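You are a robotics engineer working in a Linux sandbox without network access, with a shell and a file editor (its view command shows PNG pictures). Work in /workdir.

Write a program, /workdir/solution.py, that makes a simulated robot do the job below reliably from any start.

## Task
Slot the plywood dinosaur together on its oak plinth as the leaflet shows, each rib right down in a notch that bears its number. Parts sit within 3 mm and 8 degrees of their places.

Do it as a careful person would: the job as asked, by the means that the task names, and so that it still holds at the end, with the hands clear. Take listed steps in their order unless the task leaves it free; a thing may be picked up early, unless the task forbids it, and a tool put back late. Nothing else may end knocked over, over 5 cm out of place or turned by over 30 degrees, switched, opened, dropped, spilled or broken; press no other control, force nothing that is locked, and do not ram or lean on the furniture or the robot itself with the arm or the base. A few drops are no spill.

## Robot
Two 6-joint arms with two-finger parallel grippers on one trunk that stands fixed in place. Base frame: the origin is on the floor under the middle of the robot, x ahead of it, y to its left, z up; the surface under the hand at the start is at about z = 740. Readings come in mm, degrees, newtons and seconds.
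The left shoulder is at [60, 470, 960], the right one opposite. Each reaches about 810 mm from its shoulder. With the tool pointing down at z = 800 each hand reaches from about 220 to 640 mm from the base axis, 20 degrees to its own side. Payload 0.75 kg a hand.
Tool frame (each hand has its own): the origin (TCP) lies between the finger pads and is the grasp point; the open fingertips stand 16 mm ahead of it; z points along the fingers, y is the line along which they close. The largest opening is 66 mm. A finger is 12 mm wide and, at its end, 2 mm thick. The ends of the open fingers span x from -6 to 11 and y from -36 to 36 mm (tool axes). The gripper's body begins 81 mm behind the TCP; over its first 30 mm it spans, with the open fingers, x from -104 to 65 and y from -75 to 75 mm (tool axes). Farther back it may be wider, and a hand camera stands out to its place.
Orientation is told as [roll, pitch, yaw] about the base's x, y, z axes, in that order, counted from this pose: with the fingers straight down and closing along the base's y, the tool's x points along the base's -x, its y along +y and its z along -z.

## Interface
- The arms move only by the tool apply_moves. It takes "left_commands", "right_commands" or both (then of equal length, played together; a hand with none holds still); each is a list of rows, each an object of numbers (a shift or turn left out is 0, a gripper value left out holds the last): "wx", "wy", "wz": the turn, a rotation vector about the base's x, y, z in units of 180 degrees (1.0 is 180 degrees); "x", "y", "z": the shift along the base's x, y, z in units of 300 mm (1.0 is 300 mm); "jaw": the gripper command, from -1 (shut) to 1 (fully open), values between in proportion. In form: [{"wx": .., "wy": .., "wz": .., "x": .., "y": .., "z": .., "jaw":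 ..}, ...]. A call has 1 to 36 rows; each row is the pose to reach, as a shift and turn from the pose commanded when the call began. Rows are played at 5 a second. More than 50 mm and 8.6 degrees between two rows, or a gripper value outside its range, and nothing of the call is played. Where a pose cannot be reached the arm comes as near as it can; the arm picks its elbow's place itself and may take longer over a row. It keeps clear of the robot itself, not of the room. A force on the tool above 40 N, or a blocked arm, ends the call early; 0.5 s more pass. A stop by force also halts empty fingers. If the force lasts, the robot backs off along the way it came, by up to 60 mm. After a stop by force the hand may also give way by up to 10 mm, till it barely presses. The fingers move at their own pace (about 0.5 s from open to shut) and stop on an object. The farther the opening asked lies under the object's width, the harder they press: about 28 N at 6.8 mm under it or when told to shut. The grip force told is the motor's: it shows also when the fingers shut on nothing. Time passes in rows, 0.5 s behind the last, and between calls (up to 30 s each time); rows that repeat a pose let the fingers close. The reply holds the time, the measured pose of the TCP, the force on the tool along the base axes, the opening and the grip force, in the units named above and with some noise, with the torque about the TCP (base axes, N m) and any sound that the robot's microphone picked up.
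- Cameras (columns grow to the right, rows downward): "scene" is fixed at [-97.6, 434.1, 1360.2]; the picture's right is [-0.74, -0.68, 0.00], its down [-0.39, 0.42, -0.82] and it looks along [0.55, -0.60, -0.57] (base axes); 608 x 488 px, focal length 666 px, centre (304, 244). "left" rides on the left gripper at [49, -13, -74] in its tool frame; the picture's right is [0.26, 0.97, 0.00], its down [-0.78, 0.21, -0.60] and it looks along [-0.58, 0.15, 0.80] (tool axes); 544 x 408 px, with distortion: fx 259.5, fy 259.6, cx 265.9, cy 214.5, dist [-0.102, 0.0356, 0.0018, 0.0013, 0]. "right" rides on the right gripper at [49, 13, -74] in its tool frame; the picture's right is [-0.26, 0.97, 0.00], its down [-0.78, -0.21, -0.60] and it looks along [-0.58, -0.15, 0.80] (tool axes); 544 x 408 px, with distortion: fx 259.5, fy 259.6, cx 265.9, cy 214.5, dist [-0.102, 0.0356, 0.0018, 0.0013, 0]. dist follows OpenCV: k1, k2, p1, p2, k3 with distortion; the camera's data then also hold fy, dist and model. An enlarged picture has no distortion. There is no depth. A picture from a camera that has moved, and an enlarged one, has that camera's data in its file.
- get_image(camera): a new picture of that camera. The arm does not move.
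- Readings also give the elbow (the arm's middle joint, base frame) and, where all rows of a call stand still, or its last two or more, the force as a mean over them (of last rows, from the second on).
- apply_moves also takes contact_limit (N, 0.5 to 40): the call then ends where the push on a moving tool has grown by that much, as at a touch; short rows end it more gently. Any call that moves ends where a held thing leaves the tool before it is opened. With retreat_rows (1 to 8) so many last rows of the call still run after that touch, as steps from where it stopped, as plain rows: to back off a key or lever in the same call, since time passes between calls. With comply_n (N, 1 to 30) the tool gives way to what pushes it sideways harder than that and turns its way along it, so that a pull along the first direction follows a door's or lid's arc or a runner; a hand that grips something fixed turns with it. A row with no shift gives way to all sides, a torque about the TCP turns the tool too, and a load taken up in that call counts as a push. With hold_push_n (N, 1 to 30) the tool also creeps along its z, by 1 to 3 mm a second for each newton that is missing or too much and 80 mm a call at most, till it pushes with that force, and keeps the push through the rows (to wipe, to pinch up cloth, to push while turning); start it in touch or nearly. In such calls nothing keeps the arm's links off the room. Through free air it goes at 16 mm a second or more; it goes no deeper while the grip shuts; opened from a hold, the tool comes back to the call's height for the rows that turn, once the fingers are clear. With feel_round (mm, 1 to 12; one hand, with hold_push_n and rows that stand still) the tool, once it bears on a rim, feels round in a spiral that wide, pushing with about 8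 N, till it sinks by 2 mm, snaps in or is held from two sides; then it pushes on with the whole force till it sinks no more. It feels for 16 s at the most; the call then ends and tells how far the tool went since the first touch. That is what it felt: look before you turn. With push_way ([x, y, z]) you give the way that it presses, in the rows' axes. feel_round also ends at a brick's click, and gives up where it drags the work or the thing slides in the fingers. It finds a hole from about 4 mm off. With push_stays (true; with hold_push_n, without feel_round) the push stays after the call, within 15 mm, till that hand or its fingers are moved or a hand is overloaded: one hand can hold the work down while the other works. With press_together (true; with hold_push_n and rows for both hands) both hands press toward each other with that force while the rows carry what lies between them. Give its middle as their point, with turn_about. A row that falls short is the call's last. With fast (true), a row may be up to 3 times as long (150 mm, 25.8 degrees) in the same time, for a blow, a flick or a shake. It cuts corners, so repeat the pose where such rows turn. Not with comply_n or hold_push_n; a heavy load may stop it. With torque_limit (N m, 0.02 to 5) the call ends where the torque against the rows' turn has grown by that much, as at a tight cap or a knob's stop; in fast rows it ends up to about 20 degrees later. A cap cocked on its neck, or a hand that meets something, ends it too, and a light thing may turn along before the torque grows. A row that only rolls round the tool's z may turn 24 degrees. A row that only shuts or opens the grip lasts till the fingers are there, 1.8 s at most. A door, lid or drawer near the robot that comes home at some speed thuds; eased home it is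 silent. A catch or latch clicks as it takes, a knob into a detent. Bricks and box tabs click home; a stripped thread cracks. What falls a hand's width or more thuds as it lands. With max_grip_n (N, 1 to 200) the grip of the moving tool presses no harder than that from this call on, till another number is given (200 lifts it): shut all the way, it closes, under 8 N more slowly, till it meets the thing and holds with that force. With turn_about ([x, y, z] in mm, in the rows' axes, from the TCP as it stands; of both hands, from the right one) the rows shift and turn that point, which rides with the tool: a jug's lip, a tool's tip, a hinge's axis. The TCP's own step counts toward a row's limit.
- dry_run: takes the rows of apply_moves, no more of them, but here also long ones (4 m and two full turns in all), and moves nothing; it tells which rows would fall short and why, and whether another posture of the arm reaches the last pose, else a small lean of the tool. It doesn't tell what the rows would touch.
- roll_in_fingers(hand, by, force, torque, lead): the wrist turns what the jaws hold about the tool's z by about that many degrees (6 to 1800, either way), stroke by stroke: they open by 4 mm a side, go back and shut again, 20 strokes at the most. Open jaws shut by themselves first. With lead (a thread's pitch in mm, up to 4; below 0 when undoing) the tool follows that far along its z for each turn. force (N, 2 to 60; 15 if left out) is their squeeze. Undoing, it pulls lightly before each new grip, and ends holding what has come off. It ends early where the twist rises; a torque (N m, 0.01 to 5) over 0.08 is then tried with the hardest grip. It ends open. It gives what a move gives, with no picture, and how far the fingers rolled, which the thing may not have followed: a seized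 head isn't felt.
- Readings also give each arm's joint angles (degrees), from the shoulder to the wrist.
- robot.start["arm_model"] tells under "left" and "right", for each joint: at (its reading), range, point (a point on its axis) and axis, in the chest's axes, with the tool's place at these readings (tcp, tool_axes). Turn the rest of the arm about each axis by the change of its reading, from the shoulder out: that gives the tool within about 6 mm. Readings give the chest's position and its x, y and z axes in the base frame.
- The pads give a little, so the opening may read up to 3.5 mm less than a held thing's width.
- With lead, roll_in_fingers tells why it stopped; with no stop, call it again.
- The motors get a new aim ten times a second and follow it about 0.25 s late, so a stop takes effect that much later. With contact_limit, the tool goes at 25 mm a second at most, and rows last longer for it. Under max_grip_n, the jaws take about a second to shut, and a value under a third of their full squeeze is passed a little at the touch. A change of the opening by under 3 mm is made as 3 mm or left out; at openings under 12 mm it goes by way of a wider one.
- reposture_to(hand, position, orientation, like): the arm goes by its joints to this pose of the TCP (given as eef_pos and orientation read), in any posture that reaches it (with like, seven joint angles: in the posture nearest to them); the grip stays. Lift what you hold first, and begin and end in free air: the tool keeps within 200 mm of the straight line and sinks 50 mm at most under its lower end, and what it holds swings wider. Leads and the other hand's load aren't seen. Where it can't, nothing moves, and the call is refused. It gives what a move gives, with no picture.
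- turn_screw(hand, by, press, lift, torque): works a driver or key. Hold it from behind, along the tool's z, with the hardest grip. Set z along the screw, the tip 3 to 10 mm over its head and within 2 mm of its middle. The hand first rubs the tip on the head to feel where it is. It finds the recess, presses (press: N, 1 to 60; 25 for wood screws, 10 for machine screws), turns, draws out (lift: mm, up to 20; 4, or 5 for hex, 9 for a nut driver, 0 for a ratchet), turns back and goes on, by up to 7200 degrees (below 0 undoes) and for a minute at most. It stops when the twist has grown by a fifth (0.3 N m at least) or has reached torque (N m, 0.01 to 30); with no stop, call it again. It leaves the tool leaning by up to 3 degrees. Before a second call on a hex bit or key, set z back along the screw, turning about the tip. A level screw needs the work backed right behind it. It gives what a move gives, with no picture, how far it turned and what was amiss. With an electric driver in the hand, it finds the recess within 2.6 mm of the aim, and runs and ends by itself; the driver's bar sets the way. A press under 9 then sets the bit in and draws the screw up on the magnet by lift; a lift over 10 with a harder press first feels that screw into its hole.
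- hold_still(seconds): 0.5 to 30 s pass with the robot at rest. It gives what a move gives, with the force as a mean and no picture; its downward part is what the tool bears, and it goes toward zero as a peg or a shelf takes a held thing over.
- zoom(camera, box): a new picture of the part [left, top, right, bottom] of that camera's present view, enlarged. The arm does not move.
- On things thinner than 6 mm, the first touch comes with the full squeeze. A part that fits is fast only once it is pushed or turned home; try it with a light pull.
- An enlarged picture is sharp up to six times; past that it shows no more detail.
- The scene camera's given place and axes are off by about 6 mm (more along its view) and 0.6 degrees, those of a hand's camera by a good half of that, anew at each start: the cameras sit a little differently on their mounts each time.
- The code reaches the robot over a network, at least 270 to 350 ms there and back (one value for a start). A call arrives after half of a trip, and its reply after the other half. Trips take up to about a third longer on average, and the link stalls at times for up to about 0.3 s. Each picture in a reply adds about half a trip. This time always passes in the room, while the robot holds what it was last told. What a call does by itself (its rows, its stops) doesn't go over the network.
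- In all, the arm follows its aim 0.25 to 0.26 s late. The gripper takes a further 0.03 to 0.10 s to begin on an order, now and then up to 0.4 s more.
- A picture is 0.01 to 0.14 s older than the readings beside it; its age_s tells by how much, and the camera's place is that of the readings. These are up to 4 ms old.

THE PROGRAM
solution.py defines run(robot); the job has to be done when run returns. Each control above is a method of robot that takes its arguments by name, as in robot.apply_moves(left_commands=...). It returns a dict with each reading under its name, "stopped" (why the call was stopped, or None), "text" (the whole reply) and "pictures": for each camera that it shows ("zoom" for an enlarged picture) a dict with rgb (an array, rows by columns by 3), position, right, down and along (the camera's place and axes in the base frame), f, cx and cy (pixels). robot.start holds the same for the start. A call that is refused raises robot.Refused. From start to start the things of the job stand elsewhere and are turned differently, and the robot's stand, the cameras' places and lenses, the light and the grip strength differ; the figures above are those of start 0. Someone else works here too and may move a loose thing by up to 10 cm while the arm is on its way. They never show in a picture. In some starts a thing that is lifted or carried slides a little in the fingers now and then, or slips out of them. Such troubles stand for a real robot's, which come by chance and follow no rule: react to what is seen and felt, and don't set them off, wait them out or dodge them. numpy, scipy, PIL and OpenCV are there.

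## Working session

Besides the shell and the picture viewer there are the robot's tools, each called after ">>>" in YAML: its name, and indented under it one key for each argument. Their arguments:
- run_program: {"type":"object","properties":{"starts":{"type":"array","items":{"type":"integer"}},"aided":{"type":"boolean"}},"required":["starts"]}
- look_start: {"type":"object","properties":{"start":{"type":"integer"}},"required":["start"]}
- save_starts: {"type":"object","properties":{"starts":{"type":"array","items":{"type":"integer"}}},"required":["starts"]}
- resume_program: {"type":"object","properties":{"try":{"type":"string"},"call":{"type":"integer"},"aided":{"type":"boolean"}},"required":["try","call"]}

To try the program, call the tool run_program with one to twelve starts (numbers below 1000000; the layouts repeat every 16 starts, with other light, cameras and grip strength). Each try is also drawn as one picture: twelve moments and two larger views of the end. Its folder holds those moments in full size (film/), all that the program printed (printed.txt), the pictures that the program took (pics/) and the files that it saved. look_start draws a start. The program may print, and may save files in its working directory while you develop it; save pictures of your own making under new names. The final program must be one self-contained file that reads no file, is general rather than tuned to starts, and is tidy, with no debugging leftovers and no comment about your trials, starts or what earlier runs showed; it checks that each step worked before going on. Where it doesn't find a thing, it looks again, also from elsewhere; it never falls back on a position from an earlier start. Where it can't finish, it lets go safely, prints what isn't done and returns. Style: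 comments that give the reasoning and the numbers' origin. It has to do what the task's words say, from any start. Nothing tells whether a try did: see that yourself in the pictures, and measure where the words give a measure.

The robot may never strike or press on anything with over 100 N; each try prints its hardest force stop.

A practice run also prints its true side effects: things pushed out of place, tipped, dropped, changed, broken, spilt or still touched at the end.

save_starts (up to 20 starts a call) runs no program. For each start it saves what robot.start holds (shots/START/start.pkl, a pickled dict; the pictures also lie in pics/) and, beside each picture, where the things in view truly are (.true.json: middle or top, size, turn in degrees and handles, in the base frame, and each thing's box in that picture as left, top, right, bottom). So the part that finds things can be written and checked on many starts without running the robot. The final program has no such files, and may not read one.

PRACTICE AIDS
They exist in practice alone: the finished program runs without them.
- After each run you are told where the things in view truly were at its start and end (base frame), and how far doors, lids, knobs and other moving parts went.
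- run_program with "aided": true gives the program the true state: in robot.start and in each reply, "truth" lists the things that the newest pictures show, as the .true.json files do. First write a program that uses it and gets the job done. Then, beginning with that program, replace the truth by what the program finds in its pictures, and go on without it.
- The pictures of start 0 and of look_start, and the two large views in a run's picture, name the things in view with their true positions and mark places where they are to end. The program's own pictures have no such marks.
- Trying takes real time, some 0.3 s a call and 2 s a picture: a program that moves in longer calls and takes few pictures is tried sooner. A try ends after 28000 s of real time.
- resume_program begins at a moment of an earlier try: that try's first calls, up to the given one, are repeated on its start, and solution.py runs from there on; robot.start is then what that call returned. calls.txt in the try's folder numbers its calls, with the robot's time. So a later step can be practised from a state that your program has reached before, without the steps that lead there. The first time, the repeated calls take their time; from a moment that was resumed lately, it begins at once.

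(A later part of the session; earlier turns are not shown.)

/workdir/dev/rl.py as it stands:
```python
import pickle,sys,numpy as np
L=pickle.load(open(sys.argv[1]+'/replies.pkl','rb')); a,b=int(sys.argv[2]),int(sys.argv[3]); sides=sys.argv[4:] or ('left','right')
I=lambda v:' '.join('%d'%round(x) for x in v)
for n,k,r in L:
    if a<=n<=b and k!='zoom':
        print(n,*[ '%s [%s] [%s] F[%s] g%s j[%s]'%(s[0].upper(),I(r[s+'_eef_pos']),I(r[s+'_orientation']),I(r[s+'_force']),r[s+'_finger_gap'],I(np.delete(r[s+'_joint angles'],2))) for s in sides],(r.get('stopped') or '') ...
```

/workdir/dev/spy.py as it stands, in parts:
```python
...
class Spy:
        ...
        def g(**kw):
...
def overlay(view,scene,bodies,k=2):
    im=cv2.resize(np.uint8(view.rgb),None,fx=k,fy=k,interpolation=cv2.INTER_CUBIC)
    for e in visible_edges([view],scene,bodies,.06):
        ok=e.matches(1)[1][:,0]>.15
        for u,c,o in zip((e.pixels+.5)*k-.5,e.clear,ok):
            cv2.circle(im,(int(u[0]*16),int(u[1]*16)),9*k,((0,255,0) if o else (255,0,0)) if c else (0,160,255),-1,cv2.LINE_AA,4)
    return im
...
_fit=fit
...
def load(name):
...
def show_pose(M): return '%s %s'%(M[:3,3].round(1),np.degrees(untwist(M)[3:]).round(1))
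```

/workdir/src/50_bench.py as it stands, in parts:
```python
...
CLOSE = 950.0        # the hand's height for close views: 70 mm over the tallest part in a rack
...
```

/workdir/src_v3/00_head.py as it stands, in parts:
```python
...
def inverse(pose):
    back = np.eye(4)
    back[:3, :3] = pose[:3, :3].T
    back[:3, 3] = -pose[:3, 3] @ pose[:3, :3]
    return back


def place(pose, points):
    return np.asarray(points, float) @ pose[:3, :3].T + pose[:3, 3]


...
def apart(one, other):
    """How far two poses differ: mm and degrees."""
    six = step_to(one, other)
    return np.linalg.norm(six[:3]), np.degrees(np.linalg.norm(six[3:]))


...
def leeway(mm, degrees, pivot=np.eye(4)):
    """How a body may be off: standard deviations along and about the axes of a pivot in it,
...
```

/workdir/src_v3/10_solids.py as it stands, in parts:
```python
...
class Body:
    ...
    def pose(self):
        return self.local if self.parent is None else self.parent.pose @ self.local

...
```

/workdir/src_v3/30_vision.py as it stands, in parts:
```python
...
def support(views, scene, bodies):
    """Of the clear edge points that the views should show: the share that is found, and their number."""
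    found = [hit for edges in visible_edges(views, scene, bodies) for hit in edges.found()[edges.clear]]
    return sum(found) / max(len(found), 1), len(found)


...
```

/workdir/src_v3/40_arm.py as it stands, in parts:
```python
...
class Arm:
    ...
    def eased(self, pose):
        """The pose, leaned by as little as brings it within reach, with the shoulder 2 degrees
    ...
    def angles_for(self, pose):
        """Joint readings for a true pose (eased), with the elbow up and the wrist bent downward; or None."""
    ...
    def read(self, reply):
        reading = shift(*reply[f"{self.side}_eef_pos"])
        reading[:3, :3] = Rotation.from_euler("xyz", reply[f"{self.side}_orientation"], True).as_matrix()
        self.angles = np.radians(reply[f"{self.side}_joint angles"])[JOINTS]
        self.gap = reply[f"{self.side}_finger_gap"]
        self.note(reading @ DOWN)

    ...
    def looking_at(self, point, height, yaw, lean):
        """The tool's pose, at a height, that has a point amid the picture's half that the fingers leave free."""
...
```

```bash
cd /workdir; python3 dev/rl.py runs/038_start127 422 432 left 2>&1 | cut -c1-220; echo; python3 dev/rl.py runs/038_start120 49 76 left | cut -c1-200; echo; sed -n '111,125p' runs/038_start120/log.txt | cut -c1-250;  sed -n '232,262p' runs/038_start120/log.txt | cut -c1-250
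```

```text
422  L [547 179 812] [-2 -59 -90] F[-6 2 3] g13.0 j[14 52 76 70 63 -119]  
424  L [552 163 814] [0 -59 -91] F[-6 2 2] g13.0 j[15 52 74 71 62 -118]  
425  L [551 140 800] [0 -59 -91] F[-6 3 3] g13.0 j[18 55 72 72 60 -118]  
426  L [553 140 799] [0 -59 -91] F[-1 1 1] g5.8 j[18 55 72 72 59 -118]  
427  L [553 139 799] [0 -59 -91] F[-2 2 1] g5.1 j[18 55 72 72 59 -118]  
428  L [554 139 814] [0 -59 -91] F[6 -2 -4] g5.1 j[18 53 72 71 60 -116]  
429  L [554 139 814] [1 -59 -91] F[5 -2 -4] g5.1 j[18 53 72 71 60 -116]  
430  L [554 139 815] [1 -59 -91] F[4 -2 -3] g5.1 j[18 53 72 71 60 -116]  
431  L [561 138 974] [1 -58 -92] F[0 -1 0] g0.0 j[18 39 65 61 68 -94]  stopped in row 6 (left hand): the held thing left the tool; 
432  L [561 138 974] [1 -58 -92] F[0 0 1] g0.0 j[18 39 65 61 68 -94]  

49  L [629 123 851] [2 -59 -92] F[0 0 2] g13.3 j[17 68 33 61 69 -93]  
51  L [628 108 841] [10 -59 -94] F[-11 4 2] g13.3 j[19 63 46 65 57 -100]  
52  L [628 85 827] [10 -59 -94] F[-12 5 3] g13.3 j[22 67 40 64 56 -97]  
53  L [628 84 826] [9 -59 -93] F[-13 6 3] g6.5 j[22 68 39 64 56 -97]  
54  L [626 84 834] [9 -58 -93] F[3 -2 -4] g6.3 j[22 66 40 63 57 -96]  
55  L [629 85 846] [10 -58 -94] F[8 -3 -4] g6.5 j[22 66 39 62 58 -94]  
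56  L [628 85 846] [8 -58 -92] F[11 -6 -6] g6.5 j[22 66 39 62 58 -94]  
57  L [626 85 847] [8 -57 -92] F[1 -2 -10] g6.3 j[22 65 40 61 58 -93]  
58  L [628 85 856] [9 -58 -93] F[2 -1 -3] g13.3 j[22 64 40 61 58 -93]  
59  L [628 85 857] [9 -58 -93] F[2 -1 -3] g13.3 j[22 64 40 61 58 -93]  
60  L [624 122 882] [10 -58 -94] F[12 -4 -3] g13.3 j[18 57 51 63 59 -98]  
61  L [328 300 1012] [2 -29 -62] F[5 -2 1] g13.3 j[22 -22 126 21 53 -49]  
62  L [327 301 1011] [2 -29 -62] F[4 -1 1] g13.3 j[22 -22 127 21 53 -49]  
63  L [623 128 830] [0 -57 -90] F[-9 3 2] g13.3 j[17 68 36 60 68 -94]  
65  L [632 109 842] [11 -59 -95] F[-11 5 2] g13.3 j[19 64 45 65 57 -100]  
66  L [631 108 841] [10 -59 -94] F[-11 5 2] g13.3 j[19 64 45 66 58 -100]  
67  L [631 86 828] [10 -59 -93] F[-11 5 2] g13.3 j[21 68 39 65 56 -97]  
68  L [631 85 828] [9 -59 -93] F[-8 4 4] g7.0 j[21 68 39 64 57 -96]  
69  L [628 83 829] [6 -58 -91] F[-2 -1 -8] g6.5 j[22 68 38 62 58 -94]  
70  L [627 82 830] [7 -58 -91] F[18 -9 -10] g6.5 j[22 68 38 62 58 -94]  
71  L [627 82 832] [6 -58 -91] F[18 -10 -11] g6.3 j[22 68 37 62 58 -93]  
72  L [626 82 833] [6 -58 -90] F[11 -6 -13] g6.5 j[22 68 37 61 58 -92]  
73  L [634 84 862] [9 -59 -92] F[15 -6 -3] g13.4 j[21 66 37 62 58 -92]  
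74  L [634 84 863] [9 -59 -92] F[12 -5 -3] g13.4 j[21 66 37 62 58 -92]  
75  L [632 120 886] [10 -59 -93] F[13 -5 -3] g13.4 j[18 58 48 64 59 -97]  
76  L [330 301 1016] [2 -29 -62] F[4 -2 0] g13.4 j[21 -22 126 21 54 -49]  

 1.5 1.0 0.3  [-0.3 -0.8 22.1]  [-0.4 -0.7 18.9]  [-0.3 -0.6 14.4]  [-0.2 -0.5 10. ]  [-0.2 -0.2  6.1]  [-0.5 -0.1  2. ]  [-0.4 -0.2  0.2] debt 0.4 [-0.1 -0.1  0.2]
  fit101@285 check_model | plinth d=[-0.2 -0.1 -0.3] [ 0.1 -0.  -0. ] sup 0.68/326
  weakest 0.61
  fit102@285 check_seat | backbone d=[ 0.1  0.1 -0. ] [ 0.1 -0.1  0. ] sup 0.80/123
  sits 0.3 mm 0.4 deg
saved 3 at 285 t 657.1
=== seat 3 rib 1
 pick right 0 [430.  53. 745.]
  fit103@288 take S | rib 1 d=[-0.6  0.3 -0.1] [-0.1 -0.  -0.1] sup 0.77/47
 3.0 0.8 take miss [1.6 0.9 0.8] [-0.2  0.2 -0.3]
  fit104@297 check_model | plinth d=[ 0.2 -0.  -0.3] [-0.  0. -0.] sup 0.96/663
  weakest 0.95
  fit105@300 inspect S | rib 1 d=[ 2.1 -0.1  0.4] [-0.  0. -0.] sup 0.95/37
  fit106@300 inspect | rib 1 d=[ 0.4  0.2 -0.8] [ 0.1 -0.1 -0.3] |  d=[ 0.7 -0.2  0.1] [-0.   0.1  0. ] sup 0.98/117 0.85/150
  fit107@302 insert | rib 1 d=[-0. -0.  0.] [0.  0.  0.1] sup 0.83/53
 0.7 take miss [ 0.2 -0.2 -0. ] [ 0. -0.  0.]
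  fit155@520 check_model | plinth d=[ 0.1 -0.3 -0. ] [-0.  0.  0.] sup 0.82/964
  weakest 0.74
  fit156@523 inspect S | rib 7 d=[-0.6 -0.4 -1. ] [-0.1 -0.1 -0. ] sup 0.96/138
  fit157@523 inspect | rib 7 d=[ 0.3 -1.   0.1] [-0.6  0.   0. ] |  d=[-0.  -0.3 -0.3] [-0.  0.  0.] sup 0.97/214 0.89/188
  fit158@525 insert | rib 7 d=[ 0.1  0.1 -0. ] [ 0. -0.  0.] sup 0.90/88
  fit159@525 check_model | plinth d=[0.2 0.1 0.1] [-0.  -0.  -0.1] sup 0.90/424
  weakest 0.91
 0.4  [-0.4 -0.  22.5]  [ 0.3 -0.1 18. ]  [ 0.  -0.1 14. ]  [ 0.  -0.1 10. ]  [ 0.2 -0.3  5.8]  [ 0.3 -0.3  1.9]  [-0.2 -0.4  0.3] debt 0.0 [-0.   0.2  0.1]
  fit160@537 check_model | plinth d=[-0.1 -0.1  0.1] [ 0.  0. -0.] sup 0.83/505
  weakest 0.82
  fit161@537 check_seat | rib 7 d=[-0.5 -0.1  0.3] [-0.1  0.3  0.1] sup 0.75/92
  sits 0.3 mm 0.3 deg
saved 10 at 537 t 1195.9
=== seat 10 rib 1
 pick right 6 [ 454. -599.  745.]
  fit162@539 take S | rib 1 d=[ 0.3 -0.  -0.1] [ 0.1  0.  -0.2] sup 0.83/65
 2.9 1.6 take miss [ 0.7 -0.3 -1.6] [0.1 0.  0.1]
  fit163@548 check_model | plinth d=[-0.5 -0.2 -0. ] [0.  0.  0.1] sup 0.79/542
  weakest 0.70
  fit164@551 inspect S | rib 1 d=[ 2.7 -0.1  0.1] [-0.  -0.1 -0. ] sup 0.99/108
  fit165@551 inspect | rib 1 d=[-0.4  0.5 -0.5] [0.4 0.1 0. ] |  d=[ 0.1 -0.6 -0.3] [0. 0. 0.] sup 0.98/188 0.97/152
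  fit166@553 insert | rib 1 d=[-0.1  0.   0. ] [0.  0.  0.1] sup 0.89/75
  fit167@553 check_model | plinth d=[ 0.7 -0.6  0.8] [ 0.  -0.1  0.2] sup 0.86/152
  weakest 0.90
 0.6  [-0.8 -0.5 21.6]  [-1.5 -0.9 17.2]  [-1.9 -1.5 12.8]  [-1.5 -1.9 10.2]  [-1.1 -1.6  7.1]  [-0.5 -1.5  4.4]  [ 0.5 -1.5  1.9] debt 4.4 [ 0.8  0.2 -0.9]
  fit168@565 check_model | plinth d=[ 0.1  0.8 -0.8] [ 0.   0.2 -0. ] sup 0.24/312
  weakest 0.37
rib 1: the plinth is not where it was
   !! trouble at 565
  fit169@567 find S | plinth d=[ 6.6 -0.1  0.5] [-0.1  1.3  0.2] sup 0.61/1198
```

```bash
cd /workdir; cat mont.py; ls runs/038_start113/pics; cat dev/an17.py
```

```text
import sys
from PIL import Image, ImageDraw
def mont(files,out,cols=2,scale=1.0,label=True):
    ims=[Image.open(f).convert('RGB') for f in files]
    if scale!=1: ims=[i.resize((int(i.width*scale),int(i.height*scale)),Image.LANCZOS) for i in ims]
    w=max(i.width for i in ims);h=max(i.height for i in ims)
    rows=(len(ims)+cols-1)//cols
    m=Image.new('RGB',(w*cols,h*rows))
    for k,(i,f) in enumerate(zip(ims,files)):
        if label: ImageDraw.Draw(i).text((3,3),f.split('/')[-1],fill=(255,255,0))
        m.paste(i,((k%cols)*w,(k//cols)*h))
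    m.save(out)
if __name__=='__main__':
    mont(sys.argv[4:],sys.argv[1],int(sys.argv[2]),float(sys.argv[3]))
000_left.json
000_left.png
000_right.json
000_right.png
000_scene.json
000_scene.png
008_zoom.json
008_zoom.png
010_zoom.json
010_zoom.png
018_zoom.json
018_zoom.png
021_zoom.json
021_zoom.png
024_zoom.json
024_zoom.png
027_zoom.json
027_zoom.png
029_zoom.json
029_zoom.png
032_zoom.json
032_zoom.png
036_zoom.json
036_zoom.png
037_zoom.json
037_zoom.png
038_zoom.json
038_zoom.png
exec(open('/workdir/dev/off.py').read())
import sys
ims=[]
for f in sys.argv[1:]:
    views,scene,bodies,free,search=load(f); _fit(views,scene,bodies,free,search)
    ims.append(cv2.resize(overlay(views[0],scene,bodies,2),(640,480),interpolation=cv2.INTER_AREA))
cv2.imwrite('/tmp/o.jpg',np.hstack(ims)[...,::-1])
```

```bash
cd /workdir; python3 mont.py /tmp/m.png 3 0.75 runs/038_start113/pics/0{10,21,24,27,29,32}_zoom.png; python3 dev/rl.py runs/038_start117 49 63 left | cut -c1-200;  python3 dev/rl.py runs/038_start117 621 637 left | cut -c1-200; sed -n '8,13p;176,180p;318,322p' runs/038_start117/log.txt | cut -c1-200
```

```text
49  L [544 232 881] [-2 -35 -89] F[-1 0 2] g13.0 j[14 37 77 39 64 -92]  
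51  L [541 221 864] [-2 -34 -88] F[-7 2 1] g13.0 j[16 38 78 38 61 -91]  
52  L [543 220 866] [-1 -34 -89] F[-6 2 0] g13.0 j[16 38 77 38 61 -91]  
53  L [549 224 873] [0 -34 -89] F[-5 4 6] g13.0 j[15 38 77 38 61 -92]  
54  L [546 223 873] [0 -34 -89] F[-7 6 10] g13.0 j[16 38 77 38 61 -91]  
55  L [548 221 873] [0 -34 -89] F[-5 5 12] g13.0 j[16 38 76 38 61 -91]  
56  L [546 221 873] [0 -35 -90] F[-7 6 16] g13.0 j[16 38 77 39 61 -92]  
57  L [545 221 873] [0 -35 -89] F[-4 6 16] g13.0 j[16 38 77 38 61 -92]  
58  L [548 220 873] [0 -34 -90] F[-4 6 18] g13.0 j[16 38 76 38 61 -91]  
59  L [545 220 872] [0 -35 -89] F[-7 8 21] g13.0 j[16 38 77 39 61 -92]  
60  L [546 220 872] [0 -35 -89] F[-6 7 21] g13.0 j[16 38 77 39 61 -92]  
61  L [556 219 873] [3 -36 -90] F[-4 1 6] g13.4 j[16 38 77 40 59 -93]  stopped in row 7 (left hand): the force on the tool passed i
62  L [556 219 873] [3 -36 -90] F[-1 0 1] g13.0 j[16 38 77 40 59 -93]  
63  L [553 242 907] [3 -35 -90] F[5 -1 -2] g13.0 j[13 34 77 38 63 -92]  
622  L [488 283 836] [2 -65 -88] F[-5 0 3] g12.5 j[1 38 104 78 68 -140]  
624  L [494 268 830] [6 -64 -92] F[-5 2 3] g12.5 j[3 40 103 79 65 -141]  
625  L [494 265 832] [6 -64 -92] F[-4 1 4] g12.5 j[4 39 103 79 65 -140]  
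626  L [500 262 832] [6 -65 -91] F[-2 3 4] g13.2 j[4 40 102 81 65 -140]  stopped in row 6 (left hand): the force on the tool passed i
627  L [500 263 832] [6 -65 -91] F[0 2 2] g12.8 j[4 40 102 81 65 -140]  
628  L [500 301 851] [7 -65 -91] F[4 0 -4] g12.5 j[-2 37 103 76 68 -139]  
629  L [342 296 1002] [-2 -32 -60] F[5 -1 1] g12.5 j[19 -18 126 28 52 -55]  
630  L [342 296 1002] [-2 -32 -60] F[4 -2 1] g12.5 j[19 -18 126 28 52 -55]  
631  L [489 287 830] [8 -75 -93] F[-6 0 3] g12.5 j[-1 44 104 85 75 -149]  
633  L [500 270 826] [-6 -74 -81] F[-4 1 2] g12.5 j[1 46 99 84 75 -142]  
634  L [499 270 825] [-7 -74 -80] F[-5 1 2] g12.5 j[1 46 99 84 75 -141]  
635  L [500 270 826] [-7 -74 -80] F[-5 1 3] g12.5 j[1 46 99 84 75 -141]  
636  L [508 269 825] [-6 -74 -80] F[0 0 0] g12.5 j[1 46 98 85 74 -141]  stopped in row 6 (left hand): the force on the tool passed i
637  L [508 269 825] [-6 -74 -80] F[1 0 0] g12.5 j[1 46 98 85 74 -141]  
survey 48 calls 142.7 s; real 369.99560546875 e1253476e2e143756e [ 380.6 -138.4  762.1] [  -0.    -0.  -108.7]
saved 0 at 48
=== seat 0 leg frame
 pick left 5 [535. 208. 746.]
  fit55@50 take S | leg frame d=[-0.6 -0.2 -0.1] [0.1 0.  0.1] sup 0.96/114
 3.5 1.7 9.5 8.0 8.1 7.5 7.4 8.2 7.1 7.3   !! stopped: stopped in row 7 (left hand): the force on the tool passed its limit at 40 N (the readings are from after the stop); the commanded pose is now th
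 pick left 11 [505. 208. 746.]
  fit133@367 take S | rib 6 d=[-0.5 -0.  -0.1] [0.2 0.  0.1] sup 0.82/118
 2.1 0.3 take miss [ -1.9   5.1 -19.7] [-0.8 -0.6 -0. ]
rib 6: the fingers do not get round the rib 6
   !! trouble at 370
saved 16 at 621 t 1352.6
=== seat 16 rib 7
 pick left 11 [475. 207. 746.]
  fit199@623 take S | rib 7 d=[-0.4  0.1  0.1] [-0.8 -0.   0.1] sup 0.79/107
 3.3 0.9   !! stopped: stopped in row 6 (left hand): the force on the tool passed its limit at 40 N (the readings are from after the stop); the commanded pose is now the measured one
```

View /tmp/m.png

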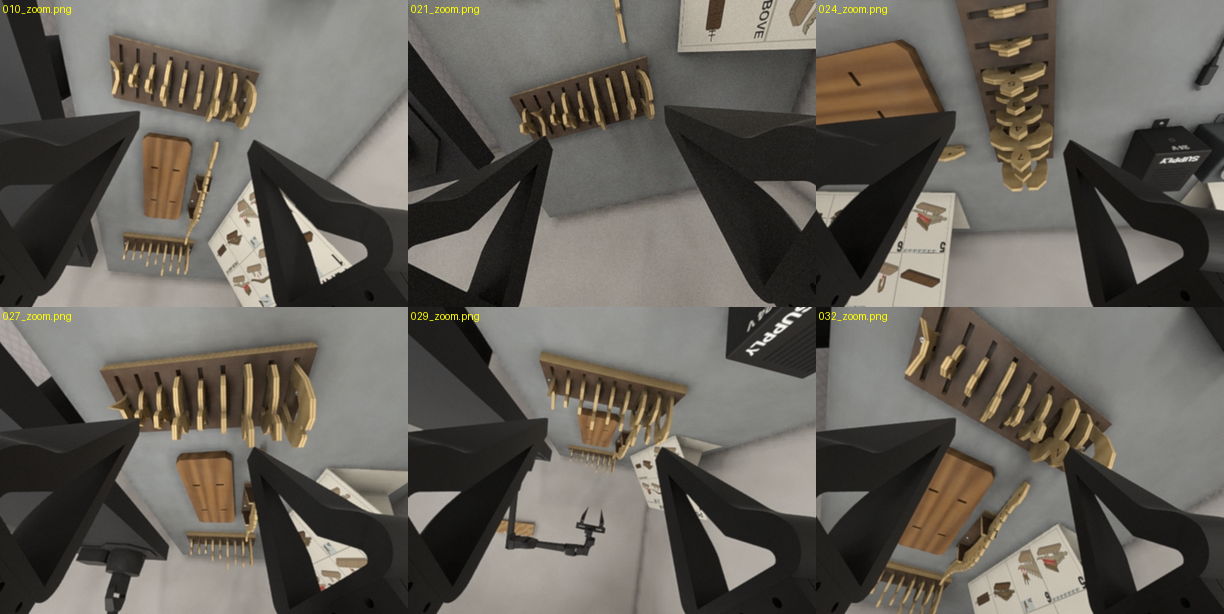

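```bash
cd /workdir; cat > /tmp/a.py <<'EOF'
exec(open('/workdir/dev/off.py').read())
b=load('/workdir/runs/038_start113/fail.pkl')
for a in b.arms: print(a.side,np.degrees(a.errors[:6]).round(1),a.errors[6:9].round(1),np.degrees(a.errors[9:12]).round(1),a.errors[12:15].round(1),np.degrees(a.errors[15:]).round(1), a.play, a.limits.round(2).tolist())
print([show_pose(r.pose) for r in b.racks.values()], b.table)
R=b.right
p=R.looking_at(b.racks[R].pose[:3,3],CLOSE,10,-15); print(show_pose(p),R.angles_for(p),apart(R.eased(p),p), R.pivots.round(1), R.axes.round(2))
print(show_pose(R.mount),show_pose(R.told_mount),show_pose(R.pose),np.degrees(R.angles))
EOF
python3 /tmp/a.py; python3 dev/rl.py runs/038_start113 8 26 right | cut -c1-200
```

```text
left [-0.  -0.7  0.1  0.1 -0.3 -1.5] [ 0.   0.  -0.4] [-0.2  0.3 -0. ] [-0.   0.5  0.1] [0.  0.1 0.2] [0.   0.02 0.01 0.   0.   0.  ] [[-3.05, 3.05], [-1.82, 1.22], [0.03, 3.11], [-3.05, 3.05], [-1.83, 2.2], [-3.05, 3.05]]
right [ 0. -0. -0. -0. -0. -0.] [ 0. -0.  0.] [-0. -0.  0.] [-0. -0. -0.] [-0. -0.  0.] [0.   0.02 0.01 0.   0.   0.  ] [[-3.05, 3.05], [-1.82, 1.22], [0.03, 3.11], [-3.05, 3.05], [-1.83, 2.2], [-3.05, 3.05]]
['[420.9 106.8 758.3] [0.  0.  0.5]', '[-4112.7 -6002.8   758.3] [  -0.    -0.  -121.6]'] 740.2513917722853
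[-4088.5 -5993.1   950. ] [  14.4 -164.4    1.9] None (np.float64(20.22378415389315), np.float64(78.39469961538498)) [[  60.  -470.   911.9]
 [  60.  -470.   960. ]
 [ 125.1 -391.7 1248.4]
 [ 252.2 -238.8 1269.9]
 [ 315.8 -162.4 1280.6]
 [ 315.  -163.1 1175.9]] [[ 0.    0.    1.  ]
 [-0.77  0.64  0.  ]
 [-0.77  0.64  0.  ]
 [ 0.64  0.76  0.11]
 [-0.77  0.64  0.  ]
 [-0.01 -0.01 -1.  ]]
[ 47.   14.  -74.3] [-25.8 -33.6 100.8] [ 48.6  13.1 -73.4] [-25.7 -33.5 100.8] [ 463.7 -481.8 1063.6] [127.4 126.5   0.8] [-1.69  8.22 78.93  0.06 92.15 88.66]
9  R [314 -164 1081] [0 0 0] F[0 1 0] g65.9 j[50 8 76 0 97 50]  
10  R [319 -174 1079] [-1 -1 1] F[5 6 3] g65.9 j[50 7 78 -1 96 49]  
11  R [309 -154 1079] [-1 2 0] F[-5 -6 -5] g65.9 j[51 10 74 1 98 51]  
12  R [320 -174 1079] [-1 -1 0] F[5 7 4] g65.9 j[50 7 77 -1 96 49]  
13  R [465 -482 1058] [-1 0 -90] F[-6 1 -4] g65.9 j[-2 10 78 0 93 88]  
15  R [465 -482 1062] [0 0 -90] F[7 0 2] g65.9 j[-2 9 78 0 92 89]  
17  R [464 -482 1062] [0 0 -90] F[6 0 1] g65.9 j[-2 9 79 0 92 89]  
19  R [464 -482 1062] [0 0 -90] F[5 0 0] g65.9 j[-2 8 79 0 92 89]  
21  R [464 -482 1063] [0 0 -90] F[4 -1 0] g65.9 j[-2 8 79 0 92 89]  
23  R [464 -482 1063] [1 0 -90] F[4 0 0] g65.9 j[-2 8 79 0 92 89]  
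25  R [464 -482 1064] [1 0 -90] F[3 0 0] g65.9 j[-2 8 79 0 92 89]  
26  R [464 -482 1064] [1 0 -90] F[2 0 0] g65.9 j[-2 8 79 0 92 89]  
```

```bash
cd /workdir; ls runs/038_start117/pics | grep png | head -24 | tr '\n' ' '; python3 mont.py /tmp/m.png 3 0.75 runs/038_start117/pics/000_scene.png runs/038_start117/pics/000_left.png $(ls runs/038_start117/pics/*zoom.png | sed -n '2p;5p;7p') runs/038_start117/film/11*.png
```

```text
000_left.png 000_right.png 000_scene.png 007_zoom.png 010_zoom.png 018_zoom.png 020_zoom.png 023_zoom.png 026_zoom.png 028_zoom.png 031_zoom.png 035_zoom.png 038_zoom.png 040_zoom.png 043_zoom.png 046_zoom.png 049_zoom.png 051_zoom.png 054_zoom.png 056_zoom.png 060_zoom.png 063_zoom.png 065_zoom.png 086_zoom.png 
```

View /tmp/m.png

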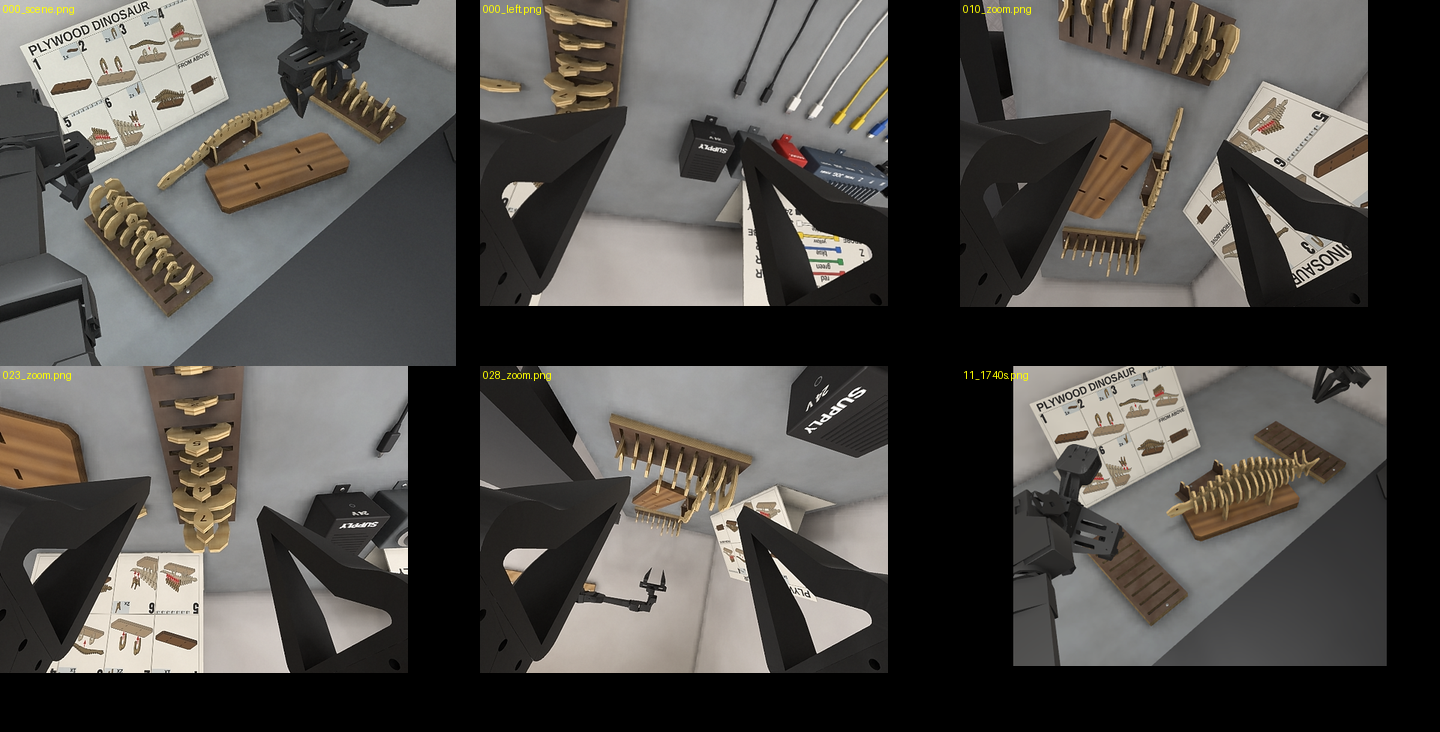

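```bash
cd /workdir; cat > /tmp/a.py <<'EOF'
exec(open('/workdir/dev/off.py').read())
ims=[]
for f in ('055_take','133_take','199_take'):
    views,scene,bodies,free,search=load('/workdir/runs/038_start117/fits/%s.pkl'%f); _fit(views,scene,bodies,free,search)
    v=views[0]; tips=[g for g in v.grippers if g.parent is v.camera.parent][:2]
    print(f,support(views,scene,tips), show_pose(inverse(v.camera.parent.pose)@bodies[0].pose), show_pose(v.camera.local))
    ims.append(cv2.resize(overlay(v,scene,bodies+tips,2),(640,480),interpolation=cv2.INTER_AREA))
cv2.imwrite('/tmp/o.jpg',np.hstack(ims)[...,::-1])
b=load('/workdir/runs/038_start117/s0.pkl')
for a in b.arms: print(a.side,np.degrees(a.errors[:6]).round(1),a.errors[6:9].round(1),np.degrees(a.errors[9:12]).round(1),a.errors[12:15].round(1),np.degrees(a.errors[15:]).round(1), np.degrees(a.play))
EOF
python3 /tmp/a.py; head -3 runs/038_start117/log.txt; grep -A2 'pick left' runs/038_start117/log.txt | cut -c1-120 | grep -v '^--'
```

```text
055_take (np.float64(0.39166666666666666), 120) [ 42.1   1.3 126.8] [172.7   0.3 -47.6] [ 48.1 -13.7 -70.7] [-31.2 -24.1  72.9]
133_take (np.float64(0.2708333333333333), 144) [26.4  6.5 98.8] [154.6   1.2 -91. ] [ 48.1 -13.7 -70.7] [-31.2 -24.1  72.9]
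199_take (np.float64(0.2937062937062937), 143) [ 32.1   6.  106. ] [153.9   1.8 -90.7] [ 48.1 -13.7 -70.7] [-31.2 -24.1  72.9]
left [ 0.8  0.5 -0.2 -4.2 -1.6  2.2] [-0.7  0.7 -1.3] [ 0.3 -0.4 -0.1] [ 1.5 -3.8 -5.6] [ 0.6  0.2 -0.2] [0.19 1.1  0.2  0.07 0.05 0.02]
right [ 0.   0.3 -0.4  1.5 -1.3  3.2] [ 0.7 -0.7  1.2] [ 0.2 -0.1  0.1] [ 0.1 -0.6  0.9] [-0.1  0.5  0.3] [0.04 1.08 0.25 0.17 0.09 0.01]
  fit1@6 find_mount S |  d=[-0.2 -1.4  2.6] [-0.1 -0.2  0.5] sup 0.88/154
  fit2@8 find S | left rack d=[-9.7  2.9 -4.5] [-2.4  3.3 -2.1] sup 0.74/312
  fit4@14 find_mount S |  d=[0.  0.1 0.4] [ 0.1 -0.   0.1] sup 0.95/154
 pick left 5 [535. 208. 746.]
  fit55@50 take S | leg frame d=[-0.6 -0.2 -0.1] [0.1 0.  0.1] sup 0.96/114
 3.5 1.7 9.5 8.0 8.1 7.5 7.4 8.2 7.1 7.3   !! stopped: stopped in row 7 (left hand): the force on the tool passed its li
 pick left 11 [536. 207. 746.]
  fit56@67 take S | leg frame d=[-2.2  0.5 -0.3] [ 0.5 -0.   0.2] sup 0.95/93
 0.5 take miss [-0.7  0.1 -0.9] [-0.5  0.   0.6]
 pick left 0 [325. 206. 746.]
  fit81@169 take S | rib 1 d=[ 1.  -0.6  0.1] [-0.   0.  -0.1] sup 0.61/44
 1.3 take miss [ 0.3 -0.8 -1.1] [-0.5  0.1 -0.2]
 pick left 2 [355. 207. 746.]
  fit89@202 take S | rib 2 d=[ 0.8 -0.5  0.1] [-0.   0.  -0.1] sup 0.70/56
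 0.8 take miss [-0.1 -1.1 -0.2] [-0.2  0.  -0.1]
 pick left 2 [415. 207. 746.]
  fit97@233 take S | rib 3 d=[ 0.5 -0.5  0.1] [-0.1  0.  -0. ] sup 0.73/67
 0.6 take miss [ 0.2  0.8 -0.5] [-0.   0.1  0. ]
 pick left 3 [445. 207. 746.]
  fit109@264 take S | rib 4 d=[-0.3  0.2 -0.1] [0.2 0.  0.1] sup 0.98/81
 4.8 1.2 take miss [-0.4  0.9  0.4] [0.1 0.  0. ]
 pick left 2 [385. 207. 746.]
  fit117@295 take S | rib 5 d=[ 0.7 -0.5  0.1] [-0.1  0.1 -0.1] sup 0.89/89
 1.0 take miss [-0.4  1.2 -0.5] [-0.6  0.2  0.1]
 pick left 11 [505. 208. 746.]
  fit133@367 take S | rib 6 d=[-0.5 -0.  -0.1] [0.2 0.  0.1] sup 0.82/118
 2.1 0.3 take miss [ -1.9   5.1 -19.7] [-0.8 -0.6 -0. ]
 pick left 13 [505. 207. 746.]
  fit134@376 take S | rib 6 d=[-3.1  0.5 -0.4] [ 3.7 -0.2  0. ] sup 0.80/128
 2.2 1.0 take miss [ 0.7 -0.4  1.2] [0.1 0.1 0.2]
 pick left 11 [475. 207. 746.]
  fit199@623 take S | rib 7 d=[-0.4  0.1  0.1] [-0.8 -0.   0.1] sup 0.79/107
 3.3 0.9   !! stopped: stopped in row 6 (left hand): the force on the tool passed its limit at 40 N (the readings are fr
 pick left 13 [475. 207. 746.]
  fit200@632 take S | rib 7 d=[-1.9  0.3 -0. ] [ 4.6 -0.1 -0.1] sup 0.94/155
 1.8 1.9 1.2   !! stopped: stopped in row 6 (left hand): the force on the tool passed its limit at 40 N (the readings ar
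 pick left 9 [475. 205. 746.]
  fit201@642 take S | rib 7 d=[ 0.8 -0.6 -0.2] [-2.5  0.  -0.2] sup 0.60/96
 2.8 1.4 take miss [-0.4 -1.   0.2] [-0.  -0.1  0.1]
```

View /tmp/o.jpg

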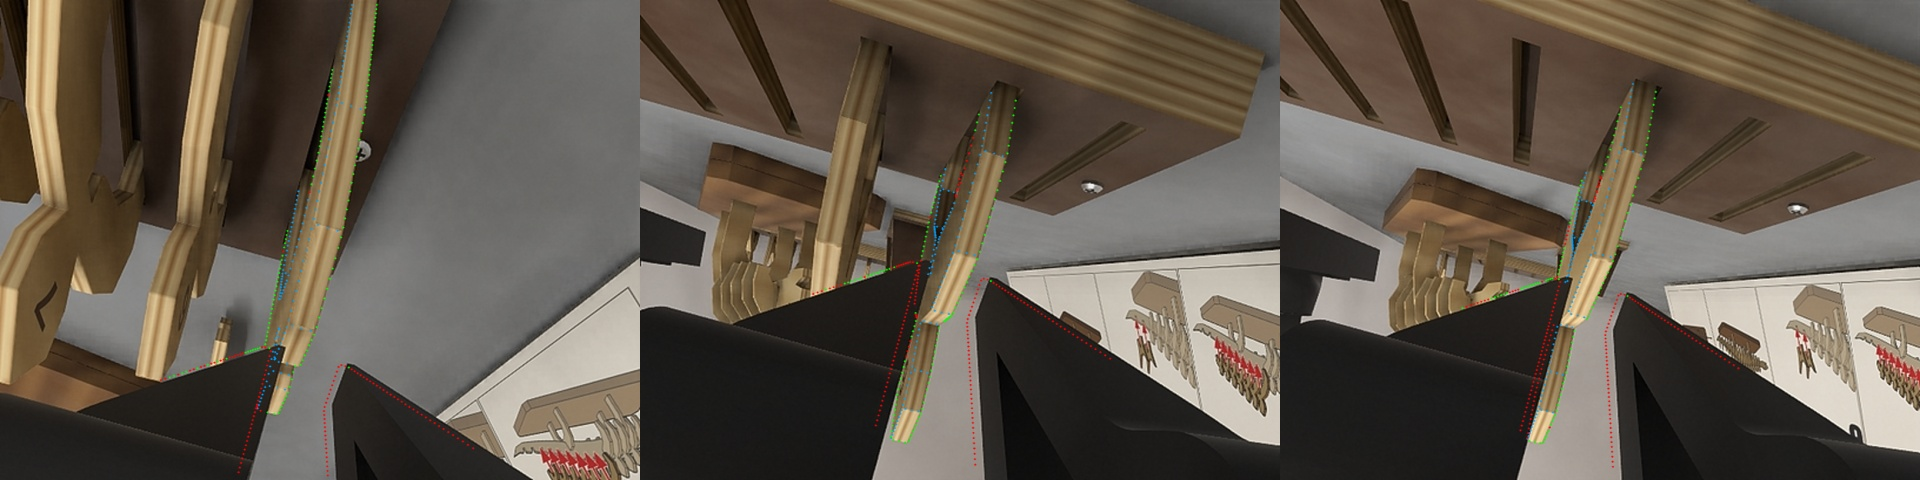

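```bash
cd /workdir; cat > dev/an21.py <<'EOF'
exec(open('/workdir/dev/off.py').read())
import sys,re
for d in sys.argv[1:]:
    res={'L':[],'R':[]}
    for f in sorted(glob.glob(d+'/fits/*_take.pkl'))[:14]:
        views,scene,bodies,free,search=load('/workdir/'+f); v=views[0]
        s='L' if v.camera.local[1,3]<0 else 'R'
        if len(res[s])>=4: continue
        tips=[g for g in v.grippers if g.parent is v.camera.parent][:2]; m0=v.camera.local
        _fit(views,[],tips,{v.camera:leeway(2,.1)},True)
        p=place(m0@inverse(v.camera.local),(3.6,0,16))-(3.6,0,16)
        res[s].append([*p,support(views,[],tips)[0]])
    m=[l for l in open(d+'/log.txt') if 'find_mount' in l]
    print(d[-6:],*[s+str(np.median(r,0).round(1)) for s,r in res.items() if r],[re.search(r'sup (\S+)/',l)[1] for l in m])
EOF
python3 dev/an21.py runs/038_start1{12,14,15,17,18,20,21,24,25,26,27} runs/035_start10{0,1,3,4,6,7,9} runs/035_start11{0,1} runs/033_start{2,4,5,6,7}
cat > /tmp/a.py <<'EOF'
exec(open('/workdir/dev/off.py').read())
views,scene,bodies,free,search=load('/workdir/runs/038_start117/fits/001_find_mount.pkl'); _fit(views,scene,bodies,free,search)
cv2.imwrite('/tmp/o.jpg',overlay(views[0],scene,bodies,3)[300:900,...,::-1])
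EOF
python3 /tmp/a.py
```

```text
art112 L[-0.2 -0.   0.7  0.9] R[-0.3 -0.1  0.9  0.9] ['1.00', '1.00']
art114 L[ 0.1 -0.1 -0.1  0.9] R[0.  0.1 0.1 0.8] ['0.94', '0.67']
art115 L[-0.  -0.   0.1  0.9] R[-0.2 -0.1  0.3  1. ] ['0.95', '1.00']
art117 L[-0.   2.   1.5  0.9] R[-0.2 -0.   0.4  0.7] ['0.88', '0.95']
art118 L[-0.2 -0.   0.6  1. ] R[-0.3 -0.1  0.9  1. ] ['0.97', '1.00']
art120 L[-0.5  0.   1.   1. ] R[-0.1  0.   0.1  0.9] ['0.97', '0.84']
art121 L[-0.  -0.1  0.3  1. ] R[0.  0.  0.2 0.9] ['1.00', '0.80']
art124 L[ 0.1 -0.1 -0.2  1. ] R[ 0.1  0.1 -0.1  0.8] ['0.90', '0.95']
art125 L[-0.1 -0.1  0.2  1. ] R[-0.1 -0.   0.4  0.9] ['0.82', '0.86']
art126 L[-0.1 -0.   0.1  1. ] R[0.  0.  0.2 0.9] ['0.86', '0.99']
art127 L[-0.3 -0.   0.7  1. ] R[-0.1 -0.   0.5  0.9] ['0.97', '0.75']
art100 L[-0.2  0.   0.6  0.9] R[-0.2 -0.1  0.8  0.9] ['0.92', '0.88']
art101 L[-0.1 -0.   0.3  1. ] R[-0.1 -0.1  0.2  1. ] ['1.00', '0.99']
art103 L[-1.   0.2  2.1  1. ] R[-0.7 -0.2  1.6  1. ] ['0.99', '0.95']
art104 L[-0.2 -0.   0.8  1. ] R[-0.   0.   0.3  0.8] ['0.94', '0.88']
art106 L[-0.2  0.1  0.5  1. ] R[ 0.   0.  -0.   0.9] ['0.86', '0.83']
art107 L[-0.1 -0.   0.3  1. ] R[-0.2 -0.1  0.8  1. ] ['0.99', '0.67']
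art109 L[-0.2  0.1  0.4  1. ] R[-0.   0.   0.   0.9] ['0.95', '0.92']
art110 L[ 0.1 -0.  -0.   1. ] R[ 0.  -0.   0.2  0.8] ['0.99', '0.97']
art111 L[-0.3  0.1  0.6  1. ] R[-0.3 -0.   0.6  0.8] ['0.91', '0.84']
start2 L[-0.4  0.   0.9  0.9] R[ 0.1  0.1 -0.1  0.9] ['0.94', '0.66']
start4 L[ 0.1 -0.1 -0.2  1. ] R[-0.3 -0.   0.7  1. ] ['0.94', '0.92']
start5 L[-0.1 -0.1  0.4  1. ] R[-0.1 -0.   0.2  0.9] ['1.00', '0.94']
start6 L[-0.2  0.   0.6  1. ] R[-0.2 -0.1  0.5  0.9] ['0.97', '1.00']
start7 L[-0.3  0.   0.5  1. ] R[0.  0.1 0.1 0.9] ['0.93', '0.94']
```

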